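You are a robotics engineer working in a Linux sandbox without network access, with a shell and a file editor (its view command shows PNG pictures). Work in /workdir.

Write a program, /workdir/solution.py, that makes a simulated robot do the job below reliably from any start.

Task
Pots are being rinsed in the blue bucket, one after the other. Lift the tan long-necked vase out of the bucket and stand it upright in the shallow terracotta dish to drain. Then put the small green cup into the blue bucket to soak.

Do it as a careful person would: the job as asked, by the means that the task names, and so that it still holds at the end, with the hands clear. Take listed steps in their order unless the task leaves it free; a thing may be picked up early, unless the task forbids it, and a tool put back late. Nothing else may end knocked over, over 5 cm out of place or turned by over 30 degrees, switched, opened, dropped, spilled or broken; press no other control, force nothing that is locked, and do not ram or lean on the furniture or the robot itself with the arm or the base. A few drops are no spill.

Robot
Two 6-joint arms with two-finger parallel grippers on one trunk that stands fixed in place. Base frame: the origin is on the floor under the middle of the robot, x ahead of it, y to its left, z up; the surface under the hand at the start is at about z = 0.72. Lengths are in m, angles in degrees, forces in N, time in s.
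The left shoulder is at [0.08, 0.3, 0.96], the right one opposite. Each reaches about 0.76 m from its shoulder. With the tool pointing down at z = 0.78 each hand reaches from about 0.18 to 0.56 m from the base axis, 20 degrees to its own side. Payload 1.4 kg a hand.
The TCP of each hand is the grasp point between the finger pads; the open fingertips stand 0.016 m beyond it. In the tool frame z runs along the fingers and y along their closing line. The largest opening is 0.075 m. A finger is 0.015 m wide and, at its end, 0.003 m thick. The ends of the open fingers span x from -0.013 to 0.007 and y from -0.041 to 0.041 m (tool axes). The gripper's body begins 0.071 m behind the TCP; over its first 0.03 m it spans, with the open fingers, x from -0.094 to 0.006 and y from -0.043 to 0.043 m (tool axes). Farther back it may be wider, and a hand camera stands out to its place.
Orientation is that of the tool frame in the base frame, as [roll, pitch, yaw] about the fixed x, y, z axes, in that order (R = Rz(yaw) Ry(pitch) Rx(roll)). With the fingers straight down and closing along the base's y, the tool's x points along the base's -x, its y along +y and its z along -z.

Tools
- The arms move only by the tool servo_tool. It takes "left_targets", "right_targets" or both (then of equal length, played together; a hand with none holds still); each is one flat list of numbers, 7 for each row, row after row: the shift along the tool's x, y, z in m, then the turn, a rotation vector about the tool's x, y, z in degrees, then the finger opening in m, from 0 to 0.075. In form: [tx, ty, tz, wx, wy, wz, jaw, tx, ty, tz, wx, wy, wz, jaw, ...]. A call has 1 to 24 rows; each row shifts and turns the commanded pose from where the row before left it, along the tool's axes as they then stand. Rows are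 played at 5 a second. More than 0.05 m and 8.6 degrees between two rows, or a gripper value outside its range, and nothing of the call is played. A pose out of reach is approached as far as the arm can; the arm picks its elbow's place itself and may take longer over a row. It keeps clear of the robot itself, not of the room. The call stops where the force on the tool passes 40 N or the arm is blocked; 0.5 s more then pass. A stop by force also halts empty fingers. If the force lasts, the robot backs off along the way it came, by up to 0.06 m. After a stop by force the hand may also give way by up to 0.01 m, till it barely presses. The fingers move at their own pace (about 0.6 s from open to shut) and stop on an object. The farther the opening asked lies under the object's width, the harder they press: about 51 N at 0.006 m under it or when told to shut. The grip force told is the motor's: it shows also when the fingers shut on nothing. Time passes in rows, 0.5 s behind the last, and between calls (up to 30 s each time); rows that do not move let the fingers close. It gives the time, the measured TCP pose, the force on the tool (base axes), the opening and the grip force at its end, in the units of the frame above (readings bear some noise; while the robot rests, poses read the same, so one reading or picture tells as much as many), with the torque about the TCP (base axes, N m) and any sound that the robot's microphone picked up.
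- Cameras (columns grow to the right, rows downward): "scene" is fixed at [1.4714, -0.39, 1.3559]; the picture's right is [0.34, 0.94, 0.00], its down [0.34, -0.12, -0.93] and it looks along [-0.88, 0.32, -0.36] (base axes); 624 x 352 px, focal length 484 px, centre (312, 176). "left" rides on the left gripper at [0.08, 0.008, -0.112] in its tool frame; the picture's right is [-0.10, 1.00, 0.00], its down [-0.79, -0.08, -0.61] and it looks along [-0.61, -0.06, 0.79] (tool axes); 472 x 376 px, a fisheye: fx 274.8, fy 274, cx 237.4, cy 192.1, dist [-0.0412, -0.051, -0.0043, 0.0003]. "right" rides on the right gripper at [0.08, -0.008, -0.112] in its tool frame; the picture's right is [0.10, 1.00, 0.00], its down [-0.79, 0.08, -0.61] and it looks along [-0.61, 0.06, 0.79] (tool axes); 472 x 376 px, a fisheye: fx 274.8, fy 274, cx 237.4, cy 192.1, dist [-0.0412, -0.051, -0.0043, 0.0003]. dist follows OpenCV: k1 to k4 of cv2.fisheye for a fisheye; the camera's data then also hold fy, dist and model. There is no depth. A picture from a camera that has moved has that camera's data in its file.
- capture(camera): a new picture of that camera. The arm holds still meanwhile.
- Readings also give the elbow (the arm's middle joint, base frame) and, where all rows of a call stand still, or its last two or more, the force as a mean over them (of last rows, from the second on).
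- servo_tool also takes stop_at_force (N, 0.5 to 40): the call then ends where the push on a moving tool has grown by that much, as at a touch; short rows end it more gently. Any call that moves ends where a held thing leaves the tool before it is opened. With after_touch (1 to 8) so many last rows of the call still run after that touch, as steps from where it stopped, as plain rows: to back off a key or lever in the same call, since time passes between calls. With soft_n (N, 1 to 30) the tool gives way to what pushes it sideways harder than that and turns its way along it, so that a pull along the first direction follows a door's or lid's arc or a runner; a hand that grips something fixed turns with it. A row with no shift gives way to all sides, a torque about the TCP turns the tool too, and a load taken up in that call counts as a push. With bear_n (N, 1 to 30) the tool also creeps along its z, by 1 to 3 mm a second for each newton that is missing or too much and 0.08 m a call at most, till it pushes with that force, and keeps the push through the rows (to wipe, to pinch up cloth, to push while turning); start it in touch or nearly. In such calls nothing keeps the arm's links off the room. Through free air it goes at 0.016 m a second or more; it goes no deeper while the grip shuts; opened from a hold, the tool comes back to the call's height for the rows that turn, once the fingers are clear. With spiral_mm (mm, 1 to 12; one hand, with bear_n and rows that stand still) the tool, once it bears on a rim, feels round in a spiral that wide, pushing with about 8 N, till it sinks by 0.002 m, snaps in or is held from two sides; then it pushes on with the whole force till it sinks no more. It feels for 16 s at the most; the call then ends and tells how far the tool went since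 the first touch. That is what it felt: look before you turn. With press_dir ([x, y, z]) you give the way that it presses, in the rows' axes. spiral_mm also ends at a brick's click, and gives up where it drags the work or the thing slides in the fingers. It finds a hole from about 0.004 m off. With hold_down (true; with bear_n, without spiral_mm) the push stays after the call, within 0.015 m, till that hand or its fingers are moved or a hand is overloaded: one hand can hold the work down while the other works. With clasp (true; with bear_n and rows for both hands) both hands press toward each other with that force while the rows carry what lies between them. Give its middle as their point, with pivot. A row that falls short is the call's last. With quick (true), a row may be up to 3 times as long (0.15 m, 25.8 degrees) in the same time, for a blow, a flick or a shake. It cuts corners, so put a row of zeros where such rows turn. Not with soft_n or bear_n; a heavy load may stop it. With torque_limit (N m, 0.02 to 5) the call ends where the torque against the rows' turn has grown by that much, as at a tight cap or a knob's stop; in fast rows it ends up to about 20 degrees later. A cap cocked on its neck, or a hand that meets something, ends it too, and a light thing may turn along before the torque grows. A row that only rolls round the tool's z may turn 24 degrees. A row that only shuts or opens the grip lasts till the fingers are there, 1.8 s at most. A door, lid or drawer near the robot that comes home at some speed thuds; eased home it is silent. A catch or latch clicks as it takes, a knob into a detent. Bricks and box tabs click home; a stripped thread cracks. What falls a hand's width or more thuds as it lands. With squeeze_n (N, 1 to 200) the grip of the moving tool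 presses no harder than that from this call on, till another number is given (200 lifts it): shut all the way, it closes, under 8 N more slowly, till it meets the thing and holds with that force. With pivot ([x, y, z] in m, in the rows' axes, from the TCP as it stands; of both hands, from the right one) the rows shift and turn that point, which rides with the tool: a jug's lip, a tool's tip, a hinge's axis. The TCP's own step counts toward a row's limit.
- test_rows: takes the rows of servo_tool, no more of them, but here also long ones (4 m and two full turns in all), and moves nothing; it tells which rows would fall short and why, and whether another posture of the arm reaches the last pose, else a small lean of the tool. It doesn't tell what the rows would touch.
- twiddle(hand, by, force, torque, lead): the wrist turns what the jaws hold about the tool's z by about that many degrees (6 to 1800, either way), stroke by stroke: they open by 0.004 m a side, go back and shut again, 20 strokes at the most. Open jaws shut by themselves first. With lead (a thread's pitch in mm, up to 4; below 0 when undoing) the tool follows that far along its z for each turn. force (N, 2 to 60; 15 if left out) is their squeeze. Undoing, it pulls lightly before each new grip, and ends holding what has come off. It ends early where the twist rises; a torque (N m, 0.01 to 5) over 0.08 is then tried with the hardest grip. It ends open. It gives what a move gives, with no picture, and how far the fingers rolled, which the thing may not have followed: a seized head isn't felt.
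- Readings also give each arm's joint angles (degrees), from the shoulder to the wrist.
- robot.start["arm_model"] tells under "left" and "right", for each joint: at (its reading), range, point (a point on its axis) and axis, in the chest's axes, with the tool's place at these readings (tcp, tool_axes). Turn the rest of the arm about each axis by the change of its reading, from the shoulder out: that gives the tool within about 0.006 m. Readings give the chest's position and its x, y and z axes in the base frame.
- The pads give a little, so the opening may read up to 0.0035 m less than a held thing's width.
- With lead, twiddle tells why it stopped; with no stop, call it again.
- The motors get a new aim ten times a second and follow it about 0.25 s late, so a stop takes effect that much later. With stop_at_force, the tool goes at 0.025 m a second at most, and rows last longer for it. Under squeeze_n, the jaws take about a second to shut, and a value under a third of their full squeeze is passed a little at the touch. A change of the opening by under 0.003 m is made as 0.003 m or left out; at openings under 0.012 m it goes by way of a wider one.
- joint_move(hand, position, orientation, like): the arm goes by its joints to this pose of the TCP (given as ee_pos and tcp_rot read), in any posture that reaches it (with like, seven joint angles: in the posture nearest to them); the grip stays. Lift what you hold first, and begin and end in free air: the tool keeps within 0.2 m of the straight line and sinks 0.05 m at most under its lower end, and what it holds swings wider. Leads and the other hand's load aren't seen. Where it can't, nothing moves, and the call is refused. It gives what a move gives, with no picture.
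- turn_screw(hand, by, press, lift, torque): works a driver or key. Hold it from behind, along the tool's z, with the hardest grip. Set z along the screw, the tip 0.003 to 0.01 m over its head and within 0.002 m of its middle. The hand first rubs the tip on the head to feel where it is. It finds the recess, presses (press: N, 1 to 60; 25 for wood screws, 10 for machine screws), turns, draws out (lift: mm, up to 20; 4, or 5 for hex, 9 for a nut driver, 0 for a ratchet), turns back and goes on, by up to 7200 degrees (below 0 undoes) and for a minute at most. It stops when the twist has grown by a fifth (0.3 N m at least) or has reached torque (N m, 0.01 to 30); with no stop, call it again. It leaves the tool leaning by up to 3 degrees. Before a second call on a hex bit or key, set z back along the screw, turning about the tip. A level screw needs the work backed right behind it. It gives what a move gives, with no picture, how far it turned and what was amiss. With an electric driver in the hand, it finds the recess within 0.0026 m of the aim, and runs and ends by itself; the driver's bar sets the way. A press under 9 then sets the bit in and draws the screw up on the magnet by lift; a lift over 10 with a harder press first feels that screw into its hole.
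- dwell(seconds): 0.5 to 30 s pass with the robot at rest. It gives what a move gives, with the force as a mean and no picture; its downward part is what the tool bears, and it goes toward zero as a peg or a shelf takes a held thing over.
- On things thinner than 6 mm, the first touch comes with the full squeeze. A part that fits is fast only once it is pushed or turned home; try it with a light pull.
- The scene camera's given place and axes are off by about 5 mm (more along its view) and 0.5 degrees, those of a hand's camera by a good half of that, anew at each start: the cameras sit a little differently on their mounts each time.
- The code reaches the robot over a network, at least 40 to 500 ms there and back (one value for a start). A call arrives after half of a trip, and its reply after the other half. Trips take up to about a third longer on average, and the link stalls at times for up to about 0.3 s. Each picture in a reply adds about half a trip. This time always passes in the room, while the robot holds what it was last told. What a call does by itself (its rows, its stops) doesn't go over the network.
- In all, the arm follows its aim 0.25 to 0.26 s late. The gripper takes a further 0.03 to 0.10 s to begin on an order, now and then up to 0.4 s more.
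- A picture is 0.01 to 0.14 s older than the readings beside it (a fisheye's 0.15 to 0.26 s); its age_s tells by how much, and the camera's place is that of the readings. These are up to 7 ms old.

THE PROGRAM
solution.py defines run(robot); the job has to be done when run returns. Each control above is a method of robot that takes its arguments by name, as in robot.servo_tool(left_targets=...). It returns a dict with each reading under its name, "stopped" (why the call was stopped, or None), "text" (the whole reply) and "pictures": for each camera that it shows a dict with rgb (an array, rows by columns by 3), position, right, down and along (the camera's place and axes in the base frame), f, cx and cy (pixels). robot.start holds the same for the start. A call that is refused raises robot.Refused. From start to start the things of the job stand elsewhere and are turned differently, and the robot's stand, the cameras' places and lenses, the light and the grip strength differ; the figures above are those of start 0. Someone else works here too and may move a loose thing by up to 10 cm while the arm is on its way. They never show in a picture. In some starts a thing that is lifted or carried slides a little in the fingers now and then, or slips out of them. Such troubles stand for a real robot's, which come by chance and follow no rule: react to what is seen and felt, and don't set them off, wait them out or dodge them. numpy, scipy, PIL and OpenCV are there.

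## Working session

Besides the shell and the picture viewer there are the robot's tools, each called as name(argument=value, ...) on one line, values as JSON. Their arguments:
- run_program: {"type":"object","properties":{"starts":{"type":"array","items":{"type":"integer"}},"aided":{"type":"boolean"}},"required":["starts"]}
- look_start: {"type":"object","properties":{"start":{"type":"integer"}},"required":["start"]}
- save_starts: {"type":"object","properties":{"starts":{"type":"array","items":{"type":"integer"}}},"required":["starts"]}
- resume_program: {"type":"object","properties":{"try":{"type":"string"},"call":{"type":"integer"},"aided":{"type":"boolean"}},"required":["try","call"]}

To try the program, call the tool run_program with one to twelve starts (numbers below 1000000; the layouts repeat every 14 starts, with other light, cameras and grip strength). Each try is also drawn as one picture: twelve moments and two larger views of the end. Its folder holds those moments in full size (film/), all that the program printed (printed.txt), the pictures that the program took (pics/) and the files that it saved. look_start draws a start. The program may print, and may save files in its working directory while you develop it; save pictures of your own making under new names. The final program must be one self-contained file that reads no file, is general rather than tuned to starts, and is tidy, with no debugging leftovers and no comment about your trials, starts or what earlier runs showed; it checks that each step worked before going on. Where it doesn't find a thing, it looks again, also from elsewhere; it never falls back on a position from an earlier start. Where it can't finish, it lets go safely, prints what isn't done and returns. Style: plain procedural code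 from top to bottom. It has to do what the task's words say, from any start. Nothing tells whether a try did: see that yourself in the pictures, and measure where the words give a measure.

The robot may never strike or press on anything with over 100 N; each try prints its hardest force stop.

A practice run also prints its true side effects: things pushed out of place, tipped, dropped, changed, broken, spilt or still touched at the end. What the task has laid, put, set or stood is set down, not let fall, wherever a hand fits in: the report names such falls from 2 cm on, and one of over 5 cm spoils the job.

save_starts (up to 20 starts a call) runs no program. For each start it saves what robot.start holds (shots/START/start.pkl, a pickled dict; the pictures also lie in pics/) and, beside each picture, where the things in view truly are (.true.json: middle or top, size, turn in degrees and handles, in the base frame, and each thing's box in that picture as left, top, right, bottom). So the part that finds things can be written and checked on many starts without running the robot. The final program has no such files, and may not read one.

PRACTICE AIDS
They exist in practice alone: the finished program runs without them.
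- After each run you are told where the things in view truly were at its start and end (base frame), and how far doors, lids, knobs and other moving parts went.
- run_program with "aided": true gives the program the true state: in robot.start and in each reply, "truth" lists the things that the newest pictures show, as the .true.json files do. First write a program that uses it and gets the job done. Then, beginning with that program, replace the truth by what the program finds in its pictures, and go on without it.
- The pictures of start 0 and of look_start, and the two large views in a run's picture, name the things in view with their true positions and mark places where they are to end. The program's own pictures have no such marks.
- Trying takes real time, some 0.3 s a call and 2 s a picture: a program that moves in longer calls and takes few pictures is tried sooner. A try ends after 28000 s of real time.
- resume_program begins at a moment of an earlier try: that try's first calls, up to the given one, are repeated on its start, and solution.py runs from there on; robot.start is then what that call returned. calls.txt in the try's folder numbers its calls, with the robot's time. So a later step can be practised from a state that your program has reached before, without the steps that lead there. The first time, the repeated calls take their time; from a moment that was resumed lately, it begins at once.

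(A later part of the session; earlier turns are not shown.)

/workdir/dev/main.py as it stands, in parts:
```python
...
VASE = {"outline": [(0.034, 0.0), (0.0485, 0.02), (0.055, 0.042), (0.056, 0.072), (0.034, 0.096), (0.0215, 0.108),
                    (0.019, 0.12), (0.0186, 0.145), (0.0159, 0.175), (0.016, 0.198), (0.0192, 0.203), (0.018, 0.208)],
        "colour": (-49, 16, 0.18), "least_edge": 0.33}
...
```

View /workdir/runs/046_start55/film.png

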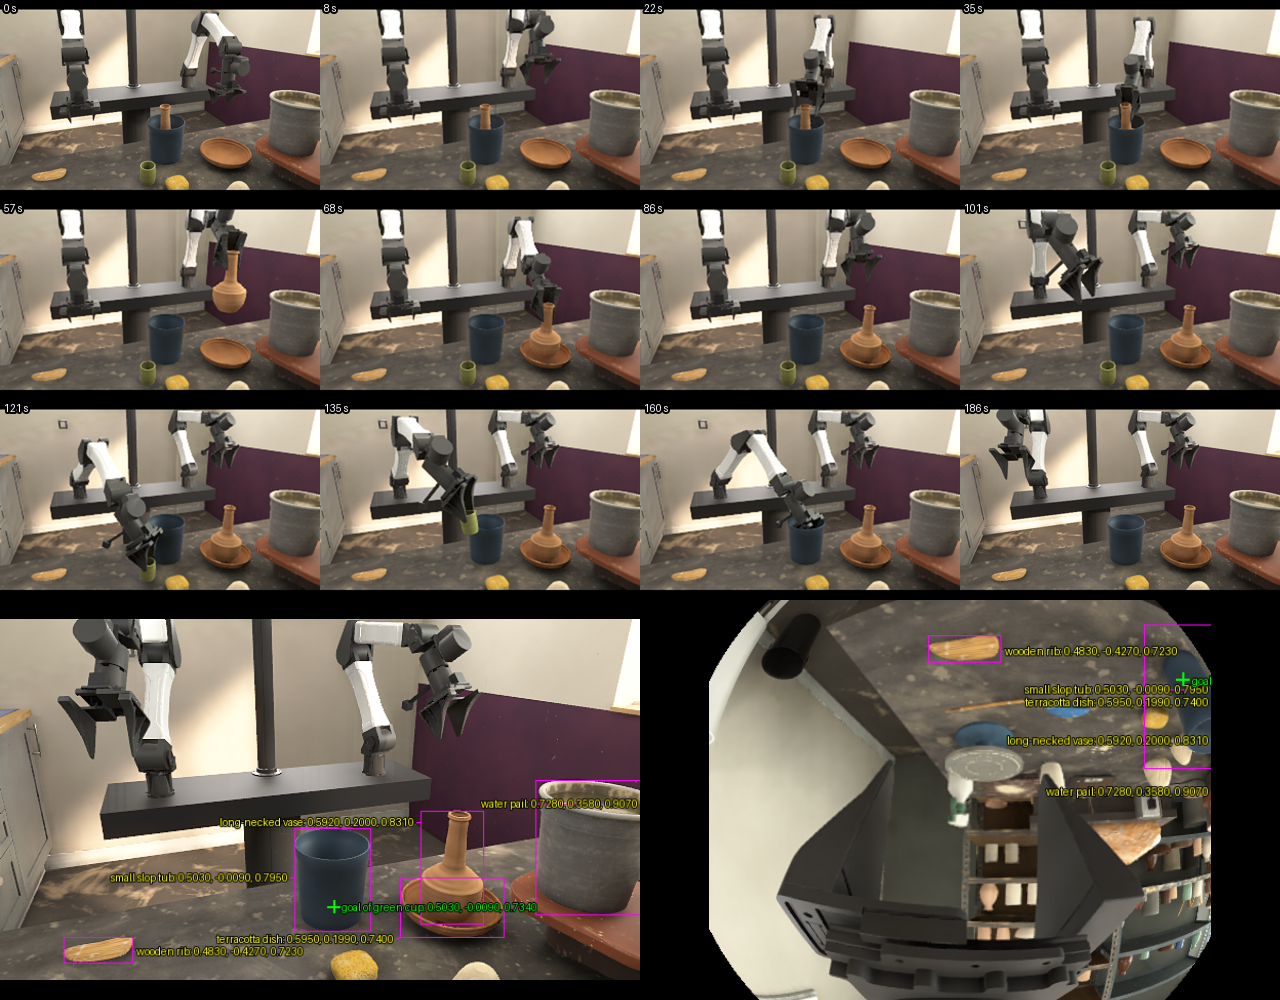

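run_program(starts=[63,64,65,66,67,68,69,70,71,72,73,74])

```text
start 63: the program ran to its end; ended at 324 s after 249 calls; force stops 0; side effects: none; picture: runs/047_start63/film.png
truly, at the start (base frame, m): long-necked vase middle [0.384, 0.018, 0.829], turned -90.0 degrees; terracotta dish middle [0.414, 0.227, 0.74], turned -80.0 degrees; green cup middle [0.563, -0.106, 0.751], turned 11.0 degrees; small slop tub middle [0.384, 0.02, 0.795], turned -90.0 degrees; wooden rib middle [0.367, -0.399, 0.723], turned -90.0 degrees; wooden modeling stick middle [0.529, -0.39, 0.724], turned -85.0 degrees; rubber kidney rib middle [0.563, -0.232, 0.723], turned -110.0 degrees; water pail middle [0.678, 0.408, 0.907], turned -90.0 degrees; banding wheel head middle [0.664, -0.42, 0.796], turned to -0.0 degrees (shut 0.0, open 360.0); banding wheel middle [0.664, -0.42, 0.749], turned -90.0 degrees; throwing sponge middle [0.63, 0.01, 0.732]; small porcelain lump middle [0.75, 0.151, 0.75]; wheel speed knob middle [0.672, 0.615, 0.836], turned to 0.0 degrees (shut 0.0, open 200.0); mister trigger middle [0.765, -0.517, 0.865], turned to -0.0 degrees (shut 0.0, open 20.0)
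truly, at the end (base frame, m): long-necked vase middle [0.411, 0.228, 0.831], turned -80.0 degrees; terracotta dish middle [0.414, 0.227, 0.74], turned -80.0 degrees; small slop tub middle [0.386, 0.025, 0.795], turned -90.0 degrees; wooden rib middle [0.367, -0.399, 0.723], turned -90.0 degrees; wooden modeling stick middle [0.529, -0.39, 0.724], turned -85.0 degrees; water pail middle [0.678, 0.408, 0.907], turned -90.0 degrees; rubber kidney rib middle [0.563, -0.232, 0.723], turned -110.0 degrees; banding wheel head middle [0.664, -0.42, 0.796], turned to -0.0 degrees (shut 0.0, open 360.0)
truly, parts that move: banding wheel head turns from 0 (shut) to 360 (open) degrees: -0 at the start, -0 to -0 on the way, -0 at the end; wheel speed knob turns from 0 (shut) to 200 (open) degrees: 0 at the start, 0 to 0 on the way, 0 at the end; mister trigger turns from 0 (shut) to 20 (open) degrees: -0 at the start, -0 to -0 on the way, -0 at the end; clay scale tare button slides from 0 (shut) to 2 (open) mm: -0 at the start, -0 to -0 on the way, -0 at the end
Done.

start 64: the program ran to its end; ended at 263 s after 183 calls; force stops 0; side effects: none; picture: runs/047_start64/film.png
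truly, at the start (base frame, m): long-necked vase middle [0.441, -0.032, 0.829], turned -90.0 degrees; terracotta dish middle [0.465, 0.188, 0.74], turned -29.0 degrees; green cup middle [0.68, -0.141, 0.751], turned 72.0 degrees; small slop tub middle [0.441, -0.03, 0.795], turned -90.0 degrees; wooden rib middle [0.424, -0.449, 0.723], turned -90.0 degrees; rubber kidney rib middle [0.62, -0.282, 0.723], turned -110.0 degrees; wooden modeling stick middle [0.586, -0.44, 0.724], turned -85.0 degrees; water pail middle [0.728, 0.358, 0.907], turned -90.0 degrees; banding wheel head middle [0.721, -0.47, 0.796], turned to -0.0 degrees (shut 0.0, open 360.0); banding wheel middle [0.721, -0.47, 0.749], turned -90.0 degrees; throwing sponge middle [0.68, -0.04, 0.732]; wheel speed knob middle [0.722, 0.565, 0.836], turned to 0.0 degrees (shut 0.0, open 200.0)
truly, at the end (base frame, m): long-necked vase middle [0.474, 0.186, 0.831], turned -64.0 degrees; terracotta dish middle [0.465, 0.188, 0.74], turned -29.0 degrees; green cup middle [0.462, -0.018, 0.755], turned 161.0 degrees; small slop tub middle [0.451, -0.023, 0.795], turned -94.0 degrees; wooden rib middle [0.424, -0.449, 0.723], turned -90.0 degrees; wooden modeling stick middle [0.586, -0.44, 0.724], turned -85.0 degrees; rubber kidney rib middle [0.62, -0.282, 0.723], turned -110.0 degrees; water pail middle [0.728, 0.358, 0.907], turned -90.0 degrees
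truly, parts that move: banding wheel head turns from 0 (shut) to 360 (open) degrees: -0 at the start, -0 to -0 on the way, -0 at the end; wheel speed knob turns from 0 (shut) to 200 (open) degrees: 0 at the start, 0 to 0 on the way, 0 at the end; clay scale tare button slides from 0 (shut) to 2 (open) mm: -0 at the start, -0 to -0 on the way, -0 at the end
Done.

start 65: the program ran to its end; ended at 249 s after 186 calls; force stops 0; side effects: none; picture: runs/047_start65/film.png
truly, at the start (base frame, m): long-necked vase middle [0.442, -0.032, 0.829], turned -90.0 degrees; terracotta dish middle [0.571, 0.198, 0.74], turned -57.0 degrees; green cup middle [0.612, -0.182, 0.751], turned 45.0 degrees; small slop tub middle [0.442, -0.03, 0.795], turned -90.0 degrees; wooden rib middle [0.425, -0.449, 0.723], turned -90.0 degrees; rubber kidney rib middle [0.621, -0.282, 0.723], turned -110.0 degrees; wooden modeling stick middle [0.587, -0.44, 0.724], turned -85.0 degrees; water pail middle [0.728, 0.358, 0.907], turned -90.0 degrees; banding wheel head middle [0.722, -0.47, 0.796], turned to -0.0 degrees (shut 0.0, open 360.0); banding wheel middle [0.722, -0.47, 0.749], turned -90.0 degrees; throwing sponge middle [0.68, -0.04, 0.732]; wheel speed knob middle [0.722, 0.565, 0.836], turned to 0.0 degrees (shut 0.0, open 200.0)
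truly, at the end (base frame, m): long-necked vase middle [0.561, 0.193, 0.831], turned -56.0 degrees; terracotta dish middle [0.571, 0.198, 0.74], turned -57.0 degrees; green cup middle [0.461, -0.021, 0.755], turned 18.0 degrees; small slop tub middle [0.454, -0.024, 0.795], turned -89.0 degrees; wooden rib middle [0.425, -0.449, 0.723], turned -90.0 degrees; wooden modeling stick middle [0.587, -0.44, 0.724], turned -85.0 degrees; water pail middle [0.728, 0.358, 0.907], turned -90.0 degrees
truly, parts that move: banding wheel head turns from 0 (shut) to 360 (open) degrees: -0 at the start, -0 to -0 on the way, -0 at the end; wheel speed knob turns from 0 (shut) to 200 (open) degrees: 0 at the start, 0 to 0 on the way, 0 at the end; mister trigger turns from 0 (shut) to 20 (open) degrees: -0 at the start, -0 to -0 on the way, -0 at the end
Done.

start 66: the program ran to its end; ended at 210 s after 159 calls; force stops 0; side effects: none; picture: runs/047_start66/film.png
truly, at the start (base frame, m): long-necked vase middle [0.416, -0.032, 0.829], turned -90.0 degrees; terracotta dish middle [0.499, 0.264, 0.74], turned -53.0 degrees; green cup middle [0.564, -0.145, 0.751], turned 74.0 degrees; small slop tub middle [0.416, -0.03, 0.795], turned -90.0 degrees; wooden rib middle [0.399, -0.449, 0.723], turned -90.0 degrees; rubber kidney rib middle [0.595, -0.282, 0.723], turned -110.0 degrees; wooden modeling stick middle [0.561, -0.44, 0.724], turned -85.0 degrees; water pail middle [0.678, 0.358, 0.907], turned -90.0 degrees; banding wheel head middle [0.696, -0.47, 0.796], turned to -0.0 degrees (shut 0.0, open 360.0); banding wheel middle [0.696, -0.47, 0.749], turned -90.0 degrees; throwing sponge middle [0.63, -0.04, 0.732]; wheel speed knob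 middle [0.672, 0.565, 0.836], turned to 0.0 degrees (shut 0.0, open 200.0); small porcelain lump middle [0.75, 0.101, 0.75]; wheel direction switch middle [0.653, 0.647, 0.828], turned to 14.0 degrees (shut 14.0, open -14.0)
truly, at the end (base frame, m): long-necked vase middle [0.494, 0.265, 0.831], turned -52.0 degrees; terracotta dish middle [0.499, 0.264, 0.74], turned -53.0 degrees; small slop tub middle [0.425, -0.029, 0.795], turned -88.0 degrees; wooden rib middle [0.399, -0.449, 0.723], turned -90.0 degrees; wooden modeling stick middle [0.561, -0.44, 0.724], turned -85.0 degrees; water pail middle [0.678, 0.358, 0.907], turned -90.0 degrees; rubber kidney rib middle [0.595, -0.282, 0.723], turned -110.0 degrees
truly, parts that move: banding wheel head turns from 0 (shut) to 360 (open) degrees: -0 at the start, -0 to -0 on the way, -0 at the end; wheel speed knob turns from 0 (shut) to 200 (open) degrees: 0 at the start, 0 to 0 on the way, 0 at the end; wheel direction switch turns from 14 (shut) to -14 (open) degrees: 14 at the start, 14 to 14 on the way, 14 at the end; clay scale tare button slides from 0 (shut) to 2 (open) mm: -0 at the start, -0 to -0 on the way, -0 at the end
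Done.

start 67: the program ran to its end; ended at 184 s after 136 calls; force stops 0; side effects: something was spilt; picture: runs/047_start67/film.png
truly, at the start (base frame, m): long-necked vase middle [0.45, -0.035, 0.829], turned -90.0 degrees; terracotta dish middle [0.489, 0.305, 0.74], turned 57.0 degrees; green cup middle [0.568, -0.155, 0.751], turned -172.0 degrees; small slop tub middle [0.45, -0.033, 0.795], turned -90.0 degrees; wooden rib middle [0.433, -0.452, 0.723], turned -90.0 degrees; rubber kidney rib middle [0.629, -0.285, 0.723], turned -110.0 degrees; water pail middle [0.678, 0.308, 0.907], turned -90.0 degrees; wooden modeling stick middle [0.595, -0.443, 0.724], turned -85.0 degrees; throwing sponge middle [0.63, -0.09, 0.732]; wheel speed knob middle [0.672, 0.515, 0.836], turned to 0.0 degrees (shut 0.0, open 200.0); banding wheel head middle [0.73, -0.473, 0.796], turned to -0.0 degrees (shut 0.0, open 360.0); wheel direction switch middle [0.653, 0.597, 0.828], turned to 14.0 degrees (shut 14.0, open -14.0); banding wheel middle [0.73, -0.473, 0.749], turned -90.0 degrees; wheel power switch middle [0.638, 0.656, 0.828], turned to 14.0 degrees (shut 14.0, open -14.0)
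truly, at the end (base frame, m): long-necked vase middle [0.493, 0.305, 0.831], turned -47.0 degrees; terracotta dish middle [0.489, 0.305, 0.74], turned 57.0 degrees; small slop tub middle [0.452, -0.03, 0.795], turned -89.0 degrees; wooden rib middle [0.433, -0.452, 0.723], turned -90.0 degrees; water pail middle [0.678, 0.308, 0.907], turned -90.0 degrees; wooden modeling stick middle [0.595, -0.443, 0.724], turned -85.0 degrees; wheel speed knob middle [0.672, 0.515, 0.836], turned to 0.0 degrees (shut 0.0, open 200.0)
truly, parts that move: wheel speed knob turns from 0 (shut) to 200 (open) degrees: 0 at the start, 0 to 0 on the way, 0 at the end; banding wheel head turns from 0 (shut) to 360 (open) degrees: -0 at the start, -0 to -0 on the way, -0 at the end; wheel direction switch turns from 14 (shut) to -14 (open) degrees: 14 at the start, 14 to 14 on the way, 14 at the end; wheel power switch turns from 14 (shut) to -14 (open) degrees: 14 at the start, 14 to 14 on the way, 14 at the end
Done.

start 68: the program ran to its end; ended at 173 s after 137 calls; force stops 0; side effects: none; picture: runs/047_start68/film.png
truly, at the start (base frame, m): long-necked vase middle [0.5, 0.02, 0.829], turned -90.0 degrees; terracotta dish middle [0.519, 0.24, 0.74], turned -163.0 degrees; green cup middle [0.609, -0.227, 0.751], turned 95.0 degrees; small slop tub middle [0.5, 0.022, 0.795], turned -90.0 degrees; wooden rib middle [0.483, -0.397, 0.723], turned -90.0 degrees; wooden modeling stick middle [0.645, -0.388, 0.724], turned -85.0 degrees; rubber kidney rib middle [0.679, -0.23, 0.723], turned -110.0 degrees; water pail middle [0.728, 0.358, 0.907], turned -90.0 degrees; banding wheel head middle [0.78, -0.418, 0.796], turned to -0.0 degrees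 (shut 0.0, open 360.0); throwing sponge middle [0.68, -0.04, 0.732]; wheel speed knob middle [0.722, 0.565, 0.836], turned to 0.0 degrees (shut 0.0, open 200.0); banding wheel middle [0.78, -0.418, 0.749], turned -90.0 degrees
truly, at the end (base frame, m): long-necked vase middle [0.525, 0.24, 0.831], turned -64.0 degrees; terracotta dish middle [0.519, 0.24, 0.74], turned -163.0 degrees; green cup middle [0.511, 0.033, 0.755], turned 90.0 degrees; small slop tub middle [0.504, 0.025, 0.795], turned -94.0 degrees; wooden rib middle [0.483, -0.397, 0.723], turned -90.0 degrees; water pail middle [0.728, 0.358, 0.907], turned -90.0 degrees
truly, parts that move: banding wheel head turns from 0 (shut) to 360 (open) degrees: -0 at the start, -0 to -0 on the way, -0 at the end; wheel speed knob turns from 0 (shut) to 200 (open) degrees: 0 at the start, 0 to 0 on the way, 0 at the end; mister trigger turns from 0 (shut) to 20 (open) degrees: -0 at the start, -0 to -0 on the way, -0 at the end
Done.

start 69: the program ran to its end; ended at 279 s after 205 calls; force stops 0; side effects: something was spilt; picture: runs/047_start69/film.png
truly, at the start (base frame, m): long-necked vase middle [0.5, -0.01, 0.829], turned -90.0 degrees; terracotta dish middle [0.595, 0.199, 0.74], turned -97.0 degrees; green cup middle [0.618, -0.117, 0.751], turned -3.0 degrees; small slop tub middle [0.5, -0.008, 0.795], turned -90.0 degrees; wooden rib middle [0.483, -0.427, 0.723], turned -90.0 degrees; wooden modeling stick middle [0.645, -0.418, 0.724], turned -85.0 degrees; rubber kidney rib middle [0.679, -0.26, 0.723], turned -110.0 degrees; water pail middle [0.728, 0.358, 0.907], turned -90.0 degrees; throwing sponge middle [0.68, -0.04, 0.732]; banding wheel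 head middle [0.78, -0.448, 0.796], turned to -0.0 degrees (shut 0.0, open 360.0); wheel speed knob middle [0.722, 0.565, 0.836], turned to 0.0 degrees (shut 0.0, open 200.0); banding wheel middle [0.78, -0.448, 0.749], turned -90.0 degrees
truly, at the end (base frame, m): long-necked vase middle [0.595, 0.197, 0.831], turned -79.0 degrees; terracotta dish middle [0.595, 0.199, 0.74], turned -97.0 degrees; small slop tub middle [0.498, -0.013, 0.795], turned -83.0 degrees; wooden rib middle [0.483, -0.427, 0.723], turned -90.0 degrees; water pail middle [0.728, 0.358, 0.907], turned -90.0 degrees
truly, parts that move: banding wheel head turns from 0 (shut) to 360 (open) degrees: -0 at the start, -0 to -0 on the way, -0 at the end; wheel speed knob turns from 0 (shut) to 200 (open) degrees: 0 at the start, 0 to 0 on the way, 0 at the end
Done.

start 70: the program ran to its end; ended at 221 s after 183 calls; force stops 0; side effects: none; picture: runs/047_start70/film.png
truly, at the start (base frame, m): long-necked vase middle [0.439, -0.032, 0.829], turned -90.0 degrees; terracotta dish middle [0.471, 0.285, 0.74], turned -75.0 degrees; green cup middle [0.608, -0.14, 0.751], turned -13.0 degrees; small slop tub middle [0.439, -0.03, 0.795], turned -90.0 degrees; wooden rib middle [0.422, -0.449, 0.723], turned -90.0 degrees; rubber kidney rib middle [0.618, -0.282, 0.723], turned -110.0 degrees; wooden modeling stick middle [0.584, -0.44, 0.724], turned -85.0 degrees; water pail middle [0.728, 0.358, 0.907], turned -90.0 degrees; banding wheel head middle [0.719, -0.47, 0.796], turned to -0.0 degrees (shut 0.0, open 360.0); banding wheel middle [0.719, -0.47, 0.749], turned -90.0 degrees; throwing sponge middle [0.68, -0.04, 0.732]; wheel speed knob middle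 [0.722, 0.565, 0.836], turned to 0.0 degrees (shut 0.0, open 200.0)
truly, at the end (base frame, m): long-necked vase middle [0.476, 0.289, 0.831], turned -50.0 degrees; terracotta dish middle [0.471, 0.285, 0.74], turned -75.0 degrees; green cup middle [0.459, -0.017, 0.755], turned -52.0 degrees; small slop tub middle [0.446, -0.028, 0.795], turned -91.0 degrees; wooden rib middle [0.422, -0.449, 0.723], turned -90.0 degrees; wooden modeling stick middle [0.584, -0.44, 0.724], turned -85.0 degrees; rubber kidney rib middle [0.618, -0.282, 0.723], turned -110.0 degrees; water pail middle [0.728, 0.358, 0.907], turned -90.0 degrees
truly, parts that move: banding wheel head turns from 0 (shut) to 360 (open) degrees: -0 at the start, -0 to -0 on the way, -0 at the end; wheel speed knob turns from 0 (shut) to 200 (open) degrees: 0 at the start, 0 to 0 on the way, 0 at the end; wheel direction switch turns from 14 (shut) to -14 (open) degrees: 14 at the start, 14 to 14 on the way, 14 at the end
Done.

start 71: the program ran to its end; ended at 176 s after 134 calls; force stops 0; side effects: none; picture: runs/047_start71/film.png
truly, at the start (base frame, m): long-necked vase middle [0.45, -0.001, 0.829], turned -90.0 degrees; terracotta dish middle [0.416, 0.343, 0.74], turned -22.0 degrees; green cup middle [0.641, -0.112, 0.751], turned -72.0 degrees; small slop tub middle [0.45, 0.001, 0.795], turned -90.0 degrees; wooden rib middle [0.433, -0.418, 0.723], turned -90.0 degrees; wooden modeling stick middle [0.595, -0.409, 0.724], turned -85.0 degrees; rubber kidney rib middle [0.629, -0.251, 0.723], turned -110.0 degrees; water pail middle [0.678, 0.358, 0.907], turned -90.0 degrees; banding wheel head middle [0.73, -0.439, 0.796], turned to -0.0 degrees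 (shut 0.0, open 360.0); throwing sponge middle [0.63, -0.04, 0.732]; wheel speed knob middle [0.672, 0.565, 0.836], turned to 0.0 degrees (shut 0.0, open 200.0); banding wheel middle [0.73, -0.439, 0.749], turned -90.0 degrees; small porcelain lump middle [0.75, 0.101, 0.75]; wheel direction switch middle [0.653, 0.647, 0.828], turned to 14.0 degrees (shut 14.0, open -14.0)
truly, at the end (base frame, m): long-necked vase middle [0.414, 0.35, 0.831], turned -42.0 degrees; terracotta dish middle [0.416, 0.343, 0.74], turned -22.0 degrees; small slop tub middle [0.456, 0.006, 0.795], turned -94.0 degrees; wooden rib middle [0.433, -0.418, 0.723], turned -90.0 degrees; water pail middle [0.678, 0.358, 0.907], turned -90.0 degrees; wooden modeling stick middle [0.595, -0.409, 0.724], turned -85.0 degrees
truly, parts that move: banding wheel head turns from 0 (shut) to 360 (open) degrees: -0 at the start, -0 to -0 on the way, -0 at the end; wheel speed knob turns from 0 (shut) to 200 (open) degrees: 0 at the start, 0 to 0 on the way, 0 at the end; wheel direction switch turns from 14 (shut) to -14 (open) degrees: 14 at the start, 14 to 14 on the way, 14 at the end; wheel power switch turns from 14 (shut) to -14 (open) degrees: 14 at the start, 14 to 14 on the way, 14 at the end; clay scale tare button slides from 0 (shut) to 2 (open) mm: -0 at the start, -0 to -0 on the way, -0 at the end
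Done.

start 72: the program ran to its end; ended at 180 s after 135 calls; force stops 0; side effects: none; picture: runs/047_start72/film.png
truly, at the start (base frame, m): long-necked vase middle [0.45, 0.017, 0.829], turned -90.0 degrees; terracotta dish middle [0.404, 0.234, 0.74], turned -30.0 degrees; green cup middle [0.583, -0.138, 0.751], turned -8.0 degrees; small slop tub middle [0.45, 0.019, 0.795], turned -90.0 degrees; wooden rib middle [0.433, -0.4, 0.723], turned -90.0 degrees; wooden modeling stick middle [0.595, -0.391, 0.724], turned -85.0 degrees; water pail middle [0.678, 0.358, 0.907], turned -90.0 degrees; rubber kidney rib middle [0.629, -0.233, 0.723], turned -110.0 degrees; banding wheel head middle [0.73, -0.421, 0.796], turned to -0.0 degrees (shut 0.0, open 360.0); throwing sponge middle [0.63, -0.04, 0.732]; wheel speed knob middle [0.672, 0.565, 0.836], turned to 0.0 degrees (shut 0.0, open 200.0); banding wheel middle [0.73, -0.421, 0.749], turned -90.0 degrees; small porcelain lump middle [0.75, 0.101, 0.75]; wheel direction switch middle [0.653, 0.647, 0.828], turned to 14.0 degrees (shut 14.0, open -14.0)
truly, at the end (base frame, m): long-necked vase middle [0.403, 0.241, 0.831], turned -64.0 degrees; terracotta dish middle [0.404, 0.234, 0.74], turned -29.0 degrees; small slop tub middle [0.456, 0.025, 0.795], turned -92.0 degrees; wooden rib middle [0.433, -0.4, 0.723], turned -90.0 degrees; water pail middle [0.678, 0.358, 0.907], turned -90.0 degrees; wooden modeling stick middle [0.595, -0.391, 0.724], turned -85.0 degrees
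truly, parts that move: banding wheel head turns from 0 (shut) to 360 (open) degrees: -0 at the start, -0 to -0 on the way, -0 at the end; wheel speed knob turns from 0 (shut) to 200 (open) degrees: 0 at the start, 0 to 0 on the way, 0 at the end; wheel direction switch turns from 14 (shut) to -14 (open) degrees: 14 at the start, 14 to 14 on the way, 14 at the end
Done.

start 73: the program ran to its end; ended at 320 s after 245 calls; force stops 0; side effects: none; picture: runs/047_start73/film.png
truly, at the start (base frame, m): long-necked vase middle [0.55, 0.07, 0.829], turned -90.0 degrees; terracotta dish middle [0.606, 0.384, 0.74], turned 15.0 degrees; green cup middle [0.651, -0.124, 0.751], turned 56.0 degrees; small slop tub middle [0.55, 0.072, 0.795], turned -90.0 degrees; wooden rib middle [0.533, -0.347, 0.723], turned -90.0 degrees; wooden modeling stick middle [0.695, -0.338, 0.724], turned -85.0 degrees; rubber kidney rib middle [0.729, -0.18, 0.723], turned -110.0 degrees; water pail middle [0.778, 0.408, 0.907], turned -90.0 degrees; banding wheel head middle [0.83, -0.368, 0.796], turned to -0.0 degrees (shut 0.0, open 360.0)
truly, at the end (base frame, m): long-necked vase middle [0.608, 0.392, 0.831], turned -63.0 degrees; terracotta dish middle [0.606, 0.384, 0.74], turned 15.0 degrees; small slop tub middle [0.545, 0.078, 0.795], turned -88.0 degrees; wooden rib middle [0.533, -0.347, 0.723], turned -90.0 degrees
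truly, parts that move: banding wheel head turns from 0 (shut) to 360 (open) degrees: -0 at the start, -0 to -0 on the way, -0 at the end; wheel speed knob turns from 0 (shut) to 200 (open) degrees: 0 at the start, 0 to 0 on the way, 0 at the end; wheel direction switch turns from 14 (shut) to -14 (open) degrees: 14 at the start, 14 to 14 on the way, 14 at the end; wheel power switch turns from 14 (shut) to -14 (open) degrees: 14 at the start, 14 to 14 on the way, 14 at the end; mister trigger turns from 0 (shut) to 20 (open) degrees: -0 at the start, -0 to -0 on the way, -0 at the end
Done.

start 74: the program ran to its end; ended at 175 s after 141 calls; force stops 0; side effects: none; picture: runs/047_start74/film.png
truly, at the start (base frame, m): long-necked vase middle [0.55, 0.01, 0.829], turned -90.0 degrees; terracotta dish middle [0.491, 0.226, 0.74], turned -75.0 degrees; green cup middle [0.689, -0.122, 0.751], turned 138.0 degrees; small slop tub middle [0.55, 0.012, 0.795], turned -90.0 degrees; wooden rib middle [0.533, -0.407, 0.723], turned -90.0 degrees; wooden modeling stick middle [0.695, -0.398, 0.724], turned -85.0 degrees; rubber kidney rib middle [0.729, -0.24, 0.723], turned -110.0 degrees; water pail middle [0.778, 0.358, 0.907], turned -90.0 degrees; throwing sponge middle [0.73, -0.04, 0.732]
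truly, at the end (base frame, m): long-necked vase middle [0.498, 0.233, 0.831], turned -68.0 degrees; terracotta dish middle [0.491, 0.226, 0.74], turned -75.0 degrees; small slop tub middle [0.556, 0.017, 0.795], turned -94.0 degrees; wooden rib middle [0.533, -0.407, 0.723], turned -90.0 degrees
truly, parts that move: wheel speed knob turns from 0 (shut) to 200 (open) degrees: 0 at the start, 0 to 0 on the way, 0 at the end; banding wheel head turns from 0 (shut) to 360 (open) degrees: -0 at the start, -0 to -0 on the way, -0 at the end; clay scale tare button slides from 0 (shut) to 2 (open) mm: -0 at the start, -0 to -0 on the way, -0 at the end
Done.
```

```bash
cd /workdir; cat > dev/sm <<'E'
#!/bin/sh
for d in /workdir/runs/$1*; do echo "== $(basename $d)"; grep -E "=> (grip|lift|lower|stand_vase|close_in|cup_in|vase_in|enter)|grip VASE|STOP" $d/trace.txt | sed 's/  */ /g; s/grip VASE len 0\.//; s/=> //; s/\[.*\]/ok/; s/NOFIT//; s/.*STOP/STOP/' | cut -c1-60| tr '\n' ';' | sed 's/; */;/g; s/ ;/;/g' | cut -c1-${2:-900}; echo; done
E
chmod +x dev/sm; dev/sm 047; ls runs/047_start67; cat runs/047_start67/printed.txt
```

```text
== 047_start63
 close_in ok;grip True;2038;lift False;lower 0.002;close_in ok;grip True;1558 ?;1565;STOP stopped in row 4 (left hand): the held thing left the t;lift False;close_in ok;grip True;1555 ?;1561;1581;1601;1581;1581;1581;lift True;1565;1684;lower -0.003;stand_vase True;vase_in_dish True;close_in ok;grip True;STOP stopped in row 4 (right hand): the held thing left the;lift False;close_in ok;grip True;STOP stopped in row 4 (right hand): the held thing left the;lift False;close_in ok;grip True;lift True;enter_bucket ok;lower 0.005;cup_in_bucket True;

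== 047_start64
 close_in ok;grip True;1568;1547;1541;1541;1541;1541;1542;1541;lift True;1542;1542;lower -0.002;stand_vase True;vase_in_dish True;close_in ok;grip True;lift True;enter_bucket ok;lower 0.016;enter_bucket ok;lower 0.017;enter_bucket ok;lower 0.016;cup_in_bucket True;

== 047_start65
 close_in ok;grip True;1558 ?;1559 ?;1551 ?;1551 ?;1552 ?;1661;1661;1660;lift True;1703;1703;lower -0.003;stand_vase True;vase_in_dish True;close_in ok;grip True;lift True;enter_bucket ok;lower 0.022;enter_bucket ok;lower 0.02;enter_bucket ok;lower 0.022;cup_in_bucket True;

== 047_start66
 close_in ok;grip True;1552 ?;1543;1542;1542;1542;1541;1541;1542;lift True;1545;1543;lower -0.004;stand_vase True;vase_in_dish True;close_in ok;grip True;lift True;enter_bucket ok;lower 0.016;enter_bucket ok;lower 0.01;cup_in_bucket True;

== 047_start67
 close_in ok;grip True;1549 ?;1544;1541;1543;1543;1542;1522;1543;lift True;1542;1562;lower -0.004;stand_vase True;vase_in_dish True;close_in ok;grip True;lift True;enter_bucket ok;lower 0.009;cup_in_bucket True;

== 047_start68
 close_in ok;grip True;1557 ?;1564;1561;1561;1561;1561;1561;lift True;1561;1561;lower -0.003;stand_vase True;vase_in_dish True;close_in ok;grip True;lift True;enter_bucket ok;lower 0.005;cup_in_bucket True;

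== 047_start69
 close_in ok;grip True;1529 ?;1542;1541;1541;STOP stopped in row 4 (left hand): the held thing left the t;lift False;close_in ok;grip True;close_in ok;grip True;1533 ?;1535 ?;1526 ?;1622;1623;1643;1643;1641;1641;lift True;1646;1663;lower -0.0;stand_vase True;vase_in_dish True;close_in ok;grip True;lift True;enter_bucket ok;lower 0.01;cup_in_bucket True;

== 047_start70
 close_in ok;grip True;1546 ?;1504;1542;1543;1542;1541;1521;1541;lift True;1543;1540;lower -0.004;stand_vase True;vase_in_dish True;close_in ok;grip True;lift True;enter_bucket ok;lower 0.018;enter_bucket ok;lower 0.017;enter_bucket ok;lower 0.017;cup_in_bucket True;

== 047_start71
 close_in ok;grip True;1544 ?;1561;1541;1562;1542;1541;1541;lift True;1561;1544;lower -0.002;stand_vase True;vase_in_dish True;close_in ok;grip True;lift True;enter_bucket ok;lower 0.012;cup_in_bucket True;

== 047_start72
 close_in ok;grip True;1556 ?;1545;1561;1561;1561;1561;1561;1561;lift True;1562;1543;lower -0.002;stand_vase True;vase_in_dish True;close_in ok;grip True;lift True;enter_bucket ok;lower 0.008;cup_in_bucket True;

== 047_start73
 close_in ok;grip True;1538 ?;1542;STOP stopped in row 4 (left hand): the held thing left the t;lift False;close_in None;close_in ok;grip True;close_in ok;grip True;1540 ?;1527;1522;1521;1521;1522;1522;1521;lift True;1543;1542;lower -0.002;stand_vase True;vase_in_dish True;close_in ok;grip True;STOP stopped in row 4 (right hand): the held thing left the;lift False;close_in ok;grip True;lift True;enter_bucket ok;lower 0.003;cup_in_bucket True;

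== 047_start74
 close_in ok;grip True;1551 ?;1546 ?;1562;1582;1561;1541;1541;1541;lift True;1562;1545;lower -0.002;stand_vase True;vase_in_dish True;close_in ok;grip True;lift True;enter_bucket ok;lower 0.005;cup_in_bucket True;

calls.txt
film
film.png
log.pkl
pics
printed.txt
solution.py
trace.txt
Done.
```

View /workdir/runs/047_start67/film.png

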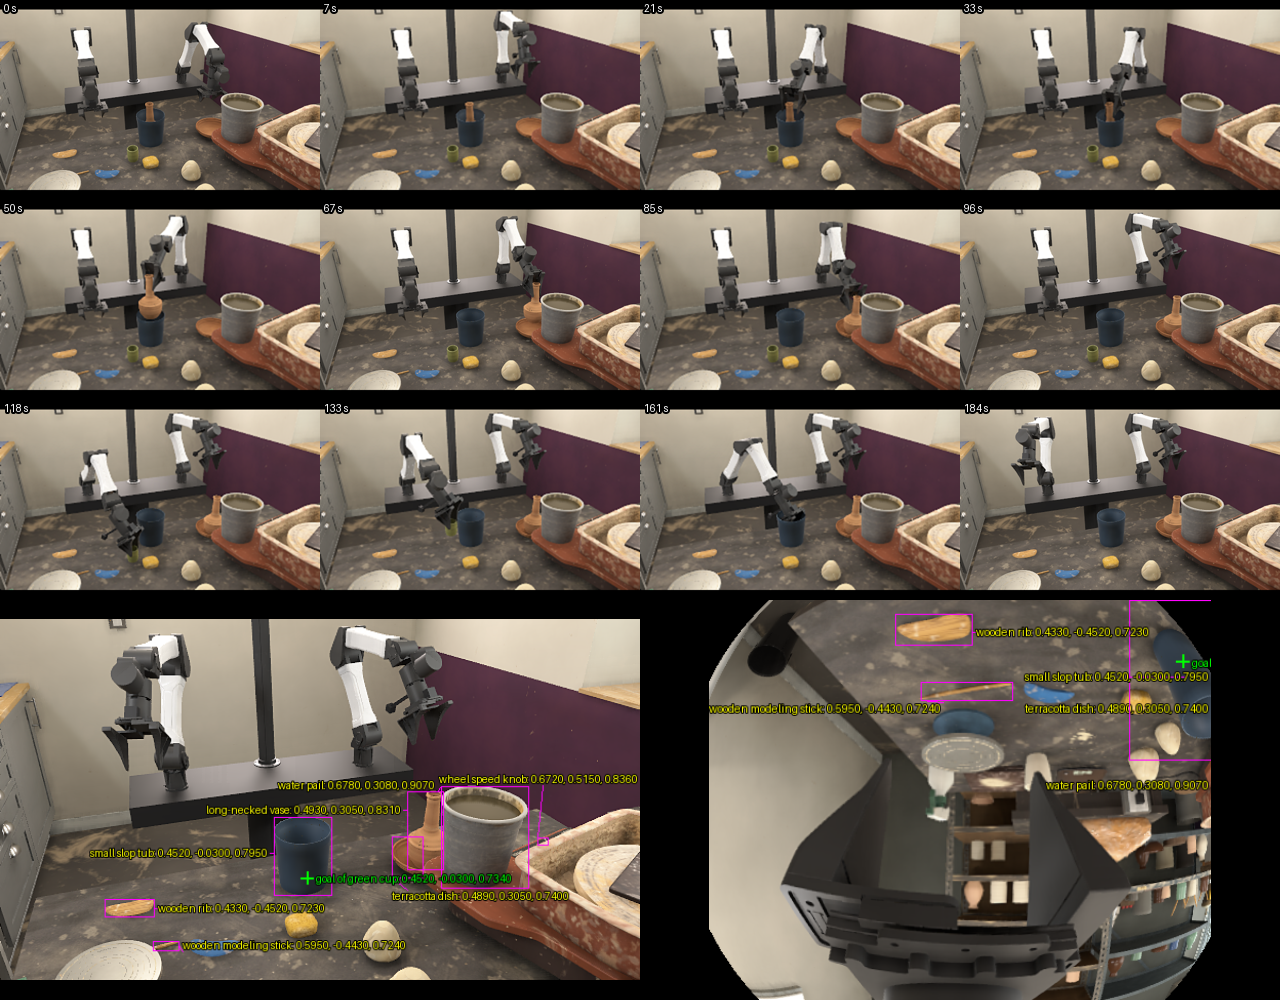

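```bash
cd /workdir && dev/tr 047_start67 110 | grep -v -E "find|=> locate" | sed 's/grasp_vase\//gv\//; s/stand_vase\//sv\//; s/sink_cup\//sc\//; s/grasp_cup\//gc\//' | sed -n 4,150p
```

```text
 => level_by [0.483 0.302 0.723]
 7 10.9 view/travel/settle l 0.373 0.026 1.001 lag -2 -2 0 o0.0751 Fz-4
 9 14.9 gv/close_in/travel/settle l 0.375 0.021 0.993 lag -1 -1 3 o0.0751 Fz1
 11 17.7 gv/close_in/settle l 0.405 -0.005 0.938 lag -0 1 -6 o0.0751 Fz3
 12 18.8 gv/close_in/settle l 0.406 -0.005 0.930 lag 0 2 -6 o0.0751 Fz2
 14 21.2 gv/close_in/settle l 0.446 -0.033 0.900 lag 4 -2 -0 o0.0751 Fz2
 15 22.3 gv/close_in/settle l 0.452 -0.038 0.908 lag 2 -2 -2 o0.0751 Fz1
 => close_in [ 0.451 -0.039 0.727]
 17 24.6 gv/set_jaw l 0.451 -0.038 0.908 lag 2 -2 -2 o0.0599 Fz-0
 18 25.9 gv/settle l 0.454 -0.041 0.887 lag -1 1 -7 o0.0599 Fz1
 19 27.0 gv/settle l 0.452 -0.039 0.881 lag -2 1 -7 o0.0599 Fz1
 20 30.1 gv/grip l 0.451 -0.038 0.880 lag -1 1 -6 o0.0380 Fz2
 21 31.6 gv/grip l 0.451 -0.038 0.880 lag -1 1 -6 o0.0374 Fz2
 => grip True
 22 32.7 lift/climb l 0.451 -0.039 0.881 lag -1 1 2 o0.0374 Fz-4
 23 33.8 lift/climb l 0.451 -0.037 0.887 lag -1 -0 3 o0.0376 Fz-3
 24 34.9 lift/climb l 0.446 -0.035 0.885 lag 4 -4 14 o0.0374 Fz-3
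 25 36.2 lift/climb l 0.447 -0.035 0.888 lag 8 -7 19 o0.0374 Fz-2
 26 37.3 lift/climb l 0.448 -0.036 0.890 lag 10 -9 25 o0.0373 Fz-4
 27 38.4 lift/climb l 0.450 -0.037 0.893 lag 11 -10 31 o0.0373 Fz-4
 28 39.9 lift/climb l 0.448 -0.036 0.905 lag 14 -12 44 o0.0373 Fz-7
 grip VASE len 0.1549 NOFIT?
 30 41.8 lift/climb l 0.451 -0.038 0.928 lag 13 -11 46 o0.0373 Fz-7
 grip VASE len 0.1544 
 32 43.8 lift/climb l 0.452 -0.039 0.953 lag 13 -10 46 o0.0373 Fz-6
 grip VASE len 0.1541 
 34 45.9 lift/climb l 0.453 -0.039 0.976 lag 11 -10 48 o0.0373 Fz-7
 grip VASE len 0.1543 
 36 47.9 lift/climb l 0.453 -0.040 1.002 lag 9 -8 48 o0.0373 Fz-7
 grip VASE len 0.1543 
 38 49.8 lift/climb l 0.452 -0.039 1.026 lag 8 -8 49 o0.0373 Fz-7
 grip VASE len 0.1542 
 40 51.7 lift/climb l 0.454 -0.040 1.051 lag 6 -6 48 o0.0373 Fz-7
 grip VASE len 0.1522 
 42 53.3 lift/climb l 0.452 -0.039 1.060 lag 5 -6 49 o0.0373 Fz-7
 grip VASE len 0.1543 
 => lift True
 44 59.2 sv/settle l 0.480 0.288 1.076 lag 11 13 36 o0.0373 Fz-3
 45 60.7 sv/settle l 0.479 0.299 1.075 lag 12 2 38 o0.0373 Fz-6
 46 61.8 sv/settle l 0.482 0.302 1.074 lag 13 2 28 o0.0373 Fz-4
 47 62.9 sv/settle l 0.483 0.302 1.064 lag 14 2 28 o0.0373 Fz-2
 grip VASE len 0.1542 
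 50 66.5 sv/settle l 0.481 0.303 0.950 lag 16 1 27 o0.0373 Fz-2
 grip VASE len 0.1562 
 53 69.0 sv/lower l 0.483 0.303 0.925 lag 16 1 27 o0.0373 Fz-0
 54 70.3 sv/lower l 0.482 0.303 0.908 lag 17 0 26 o0.0373 Fz-1
 55 71.4 sv/lower l 0.483 0.302 0.901 lag 17 1 26 o0.0373 Fz-0
 56 72.5 sv/lower l 0.482 0.303 0.895 lag 17 0 27 o0.0373 Fz-1
 57 73.6 sv/lower l 0.483 0.303 0.890 lag 17 -0 27 o0.0373 Fz-1
 58 74.7 sv/lower l 0.483 0.303 0.885 lag 17 -0 27 o0.0373 Fz-1
 59 75.8 sv/lower l 0.483 0.302 0.883 lag 17 -0 24 o0.0373 Fz-2
 60 76.9 sv/lower l 0.487 0.302 0.883 lag 13 0 19 o0.0373 Fz0
 61 78.0 sv/lower l 0.486 0.303 0.883 lag 10 -0 14 o0.0373 Fz0
 62 79.1 sv/lower l 0.486 0.302 0.882 lag 7 -1 9 o0.0373 Fz2
 63 80.2 sv/lower l 0.486 0.303 0.882 lag 4 -1 4 o0.0373 Fz-1
 64 81.3 sv/lower l 0.486 0.301 0.882 lag 1 -0 -1 o0.0373 Fz2
 65 82.4 sv/lower l 0.486 0.302 0.882 lag -3 0 -6 o0.0373 Fz1
 => lower -0.004
 => stand_vase True
 66 85.0 let_go/set_jaw l 0.486 0.302 0.882 lag -3 -0 -6 o0.0751 Fz-1
 67 87.5 let_go l 0.443 0.301 0.961 lag 0 1 5 o0.0751 Fz-3
 68 88.8 vase_in_dish/view/travel l 0.443 0.302 1.001 lag 0 -0 4 o0.0751 Fz-1
 69 91.3 vase_in_dish/view/travel/settle l 0.358 0.301 1.004 lag 0 0 -0 o0.0751 Fz-2
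 => vase_in_dish True
 => drain_vase True
 71 94.6 park/travel/settle l 0.301 0.372 1.022 lag -2 -0 -2 o0.0751 Fz3
 74 98.8 gc/view/travel r 0.397 -0.300 0.996 lag 1 0 4 o0.0751 Fz-3
 75 101.1 gc/view/travel/settle r 0.434 -0.197 1.001 lag 0 1 3 o0.0751 Fz1
 => level_by [ 0.561 -0.163 0.719]
 77 104.7 gc/close_in/travel r 0.507 -0.212 1.005 lag 1 -2 -2 o0.0751 Fz-3
 78 106.6 gc/close_in/travel/settle r 0.510 -0.217 0.914 lag 0 -1 -6 o0.0751 Fz1
 => level_by [ 0.565 -0.161 0.711]
 80 109.8 gc/close_in/settle r 0.554 -0.177 0.811 lag -1 2 -6 o0.0751 Fz2
 => level_by [ 0.571 -0.153 0.711]
 82 112.0 gc/close_in/settle r 0.564 -0.154 0.764 lag 3 1 -3 o0.0751 Fz1
 83 113.1 gc/close_in/settle r 0.570 -0.155 0.766 lag 2 -0 -4 o0.0751 Fz1
 => level_by [ 0.571 -0.152 0.713]
 => close_in [ 0.571 -0.152 0.713]
 85 116.8 gc/grip r 0.571 -0.154 0.767 lag 1 -1 -4 o0.0484 Fz2
 86 118.3 gc/grip r 0.571 -0.154 0.767 lag 0 -0 -4 o0.0479 Fz1
 => grip True
 87 119.4 lift/climb r 0.570 -0.155 0.768 lag 2 -0 3 o0.0479 Fz-1
 88 120.5 lift/climb r 0.569 -0.155 0.768 lag 4 0 10 o0.0479 Fz-4
 89 121.6 lift/climb r 0.566 -0.156 0.771 lag 9 1 16 o0.0479 Fz-4
 90 122.7 lift/climb r 0.569 -0.156 0.778 lag 11 3 17 o0.0479 Fz-3
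 91 123.8 lift/climb r 0.573 -0.156 0.788 lag 9 4 15 o0.0479 Fz-4
 92 125.3 lift/climb r 0.574 -0.155 0.812 lag 6 4 16 o0.0479 Fz-3
 grip CUP len 0.0547 ax [0.9 0.6] e0.94 f0.98 d1.1
 94 127.2 lift/climb r 0.571 -0.154 0.834 lag 7 4 19 o0.0479 Fz-4
 grip CUP len 0.0553 ax [2.3 1. ] e0.95 f0.99 d1.2
 96 129.2 lift/climb r 0.571 -0.154 0.859 lag 7 3 19 o0.0479 Fz-4
 grip CUP len 0.0551 ax [2.8 0.8] e0.93 f0.99 d1.1
 98 131.1 lift/climb r 0.573 -0.153 0.884 lag 5 2 18 o0.0479 Fz-4
 grip CUP len 0.0552 ax [3.6 0.7] e0.90 f0.99 d1.2
100 133.1 lift/climb r 0.572 -0.154 0.910 lag 4 2 18 o0.0479 Fz-3
 grip CUP len 0.0550 ax [2.8 0.8] e0.87 f0.99 d1.2
102 135.0 lift/climb r 0.572 -0.155 0.935 lag 4 3 18 o0.0479 Fz-5
 grip CUP len 0.0544 ax [3.2 0.7] e0.90 f0.99 d1.2
104 136.8 lift/climb r 0.572 -0.154 0.947 lag 3 2 18 o0.0479 Fz-3
 grip CUP len 0.0551 ax [3.1 1. ] e0.89 f0.99 d1.1
 => lift True
106 138.3 sc/enter_bucket/climb r 0.572 -0.154 0.959 lag 3 3 14 o0.0479 Fz-3
107 139.6 sc/enter_bucket/climb r 0.572 -0.154 0.968 lag 4 2 11 o0.0479 Fz-4
108 142.5 sc/enter_bucket/settle r 0.409 -0.070 0.968 lag 3 3 8 o0.0479 Fz0
 grip CUP len 0.0552 ax [3.6 1.5] e0.83 f0.99 d1.2
 => level_by [ 0.45 -0.036 0.718]
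110 145.1 sc/enter_bucket/settle r 0.460 -0.027 0.951 lag 5 5 5 o0.0479 Fz-3
 grip CUP len 0.0541 ax [2.4 1.1] e0.82 f0.99 d1.3
 => level_by [ 0.452 -0.03 0.715]
112 147.6 sc/enter_bucket/settle r 0.468 -0.017 0.892 lag 2 2 -3 o0.0479 Fz1
113 148.7 sc/enter_bucket/settle r 0.464 -0.021 0.882 lag 3 2 -1 o0.0479 Fz1
 grip CUP len 0.0548 ax [3.1 0.8] e0.85 f0.99 d1.2
 => level_by [ 0.45 -0.033 0.715]
 => enter_bucket [ 0.449 -0.032 0.715]
115 151.2 sc/lower r 0.463 -0.023 0.858 lag 3 1 -1 o0.0479 Fz1
116 152.7 sc/lower r 0.462 -0.023 0.833 lag 4 1 -2 o0.0479 Fz1
117 154.2 sc/lower r 0.463 -0.023 0.808 lag 3 1 -1 o0.0479 Fz0
118 155.5 sc/lower r 0.462 -0.023 0.792 lag 4 1 1 o0.0479 Fz1
119 156.6 sc/lower r 0.463 -0.023 0.788 lag 4 1 0 o0.0479 Fz1
120 157.7 sc/lower r 0.464 -0.022 0.785 lag 2 -0 -2 o0.0479 Fz1
121 158.8 sc/lower r 0.464 -0.023 0.784 lag 1 -1 -6 o0.0479 Fz3
 => lower 0.009
122 160.9 sc/set_jaw r 0.464 -0.022 0.784 lag 1 -2 -6 o0.0538 Fz-0
123 162.0 sc/climb r 0.463 -0.023 0.784 lag 2 -1 2 o0.0538 Fz-1
124 163.1 sc/climb r 0.461 -0.024 0.785 lag 4 1 9 o0.0538 Fz-2
125 164.2 sc/climb r 0.464 -0.023 0.792 lag 4 1 10 o0.0538 Fz-3
126 165.3 sc/climb r 0.465 -0.021 0.803 lag 2 0 7 o0.0538 Fz-2
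127 166.8 sc/climb r 0.463 -0.023 0.825 lag 3 1 10 o0.0538 Fz-3
128 168.3 sc/climb r 0.464 -0.022 0.851 lag 2 1 9 o0.0538 Fz-3
129 169.8 sc/climb r 0.463 -0.023 0.875 lag 3 2 10 o0.0538 Fz-2
130 171.3 sc/climb r 0.465 -0.021 0.900 lag 1 1 10 o0.0538 Fz-3
131 172.4 sc/climb r 0.463 -0.023 0.905 lag 1 2 10 o0.0538 Fz-2
132 174.1 cup_in_bucket/view/travel r 0.465 -0.022 1.001 lag -1 1 9 o0.0538 Fz-2
133 178.0 cup_in_bucket/view/travel/settle r 0.406 -0.073 1.004 lag -2 -3 3 o0.0538 Fz1
134 180.1 cup_in_bucket/view/set_jaw r 0.406 -0.072 1.004 lag -2 -3 3 o0.0749 Fz-0
 => cup_in_bucket True
 => soak_cup True
136 184.1 park/travel/settle r 0.297 -0.373 1.025 lag 0 -0 -1 o0.0749 Fz2
```

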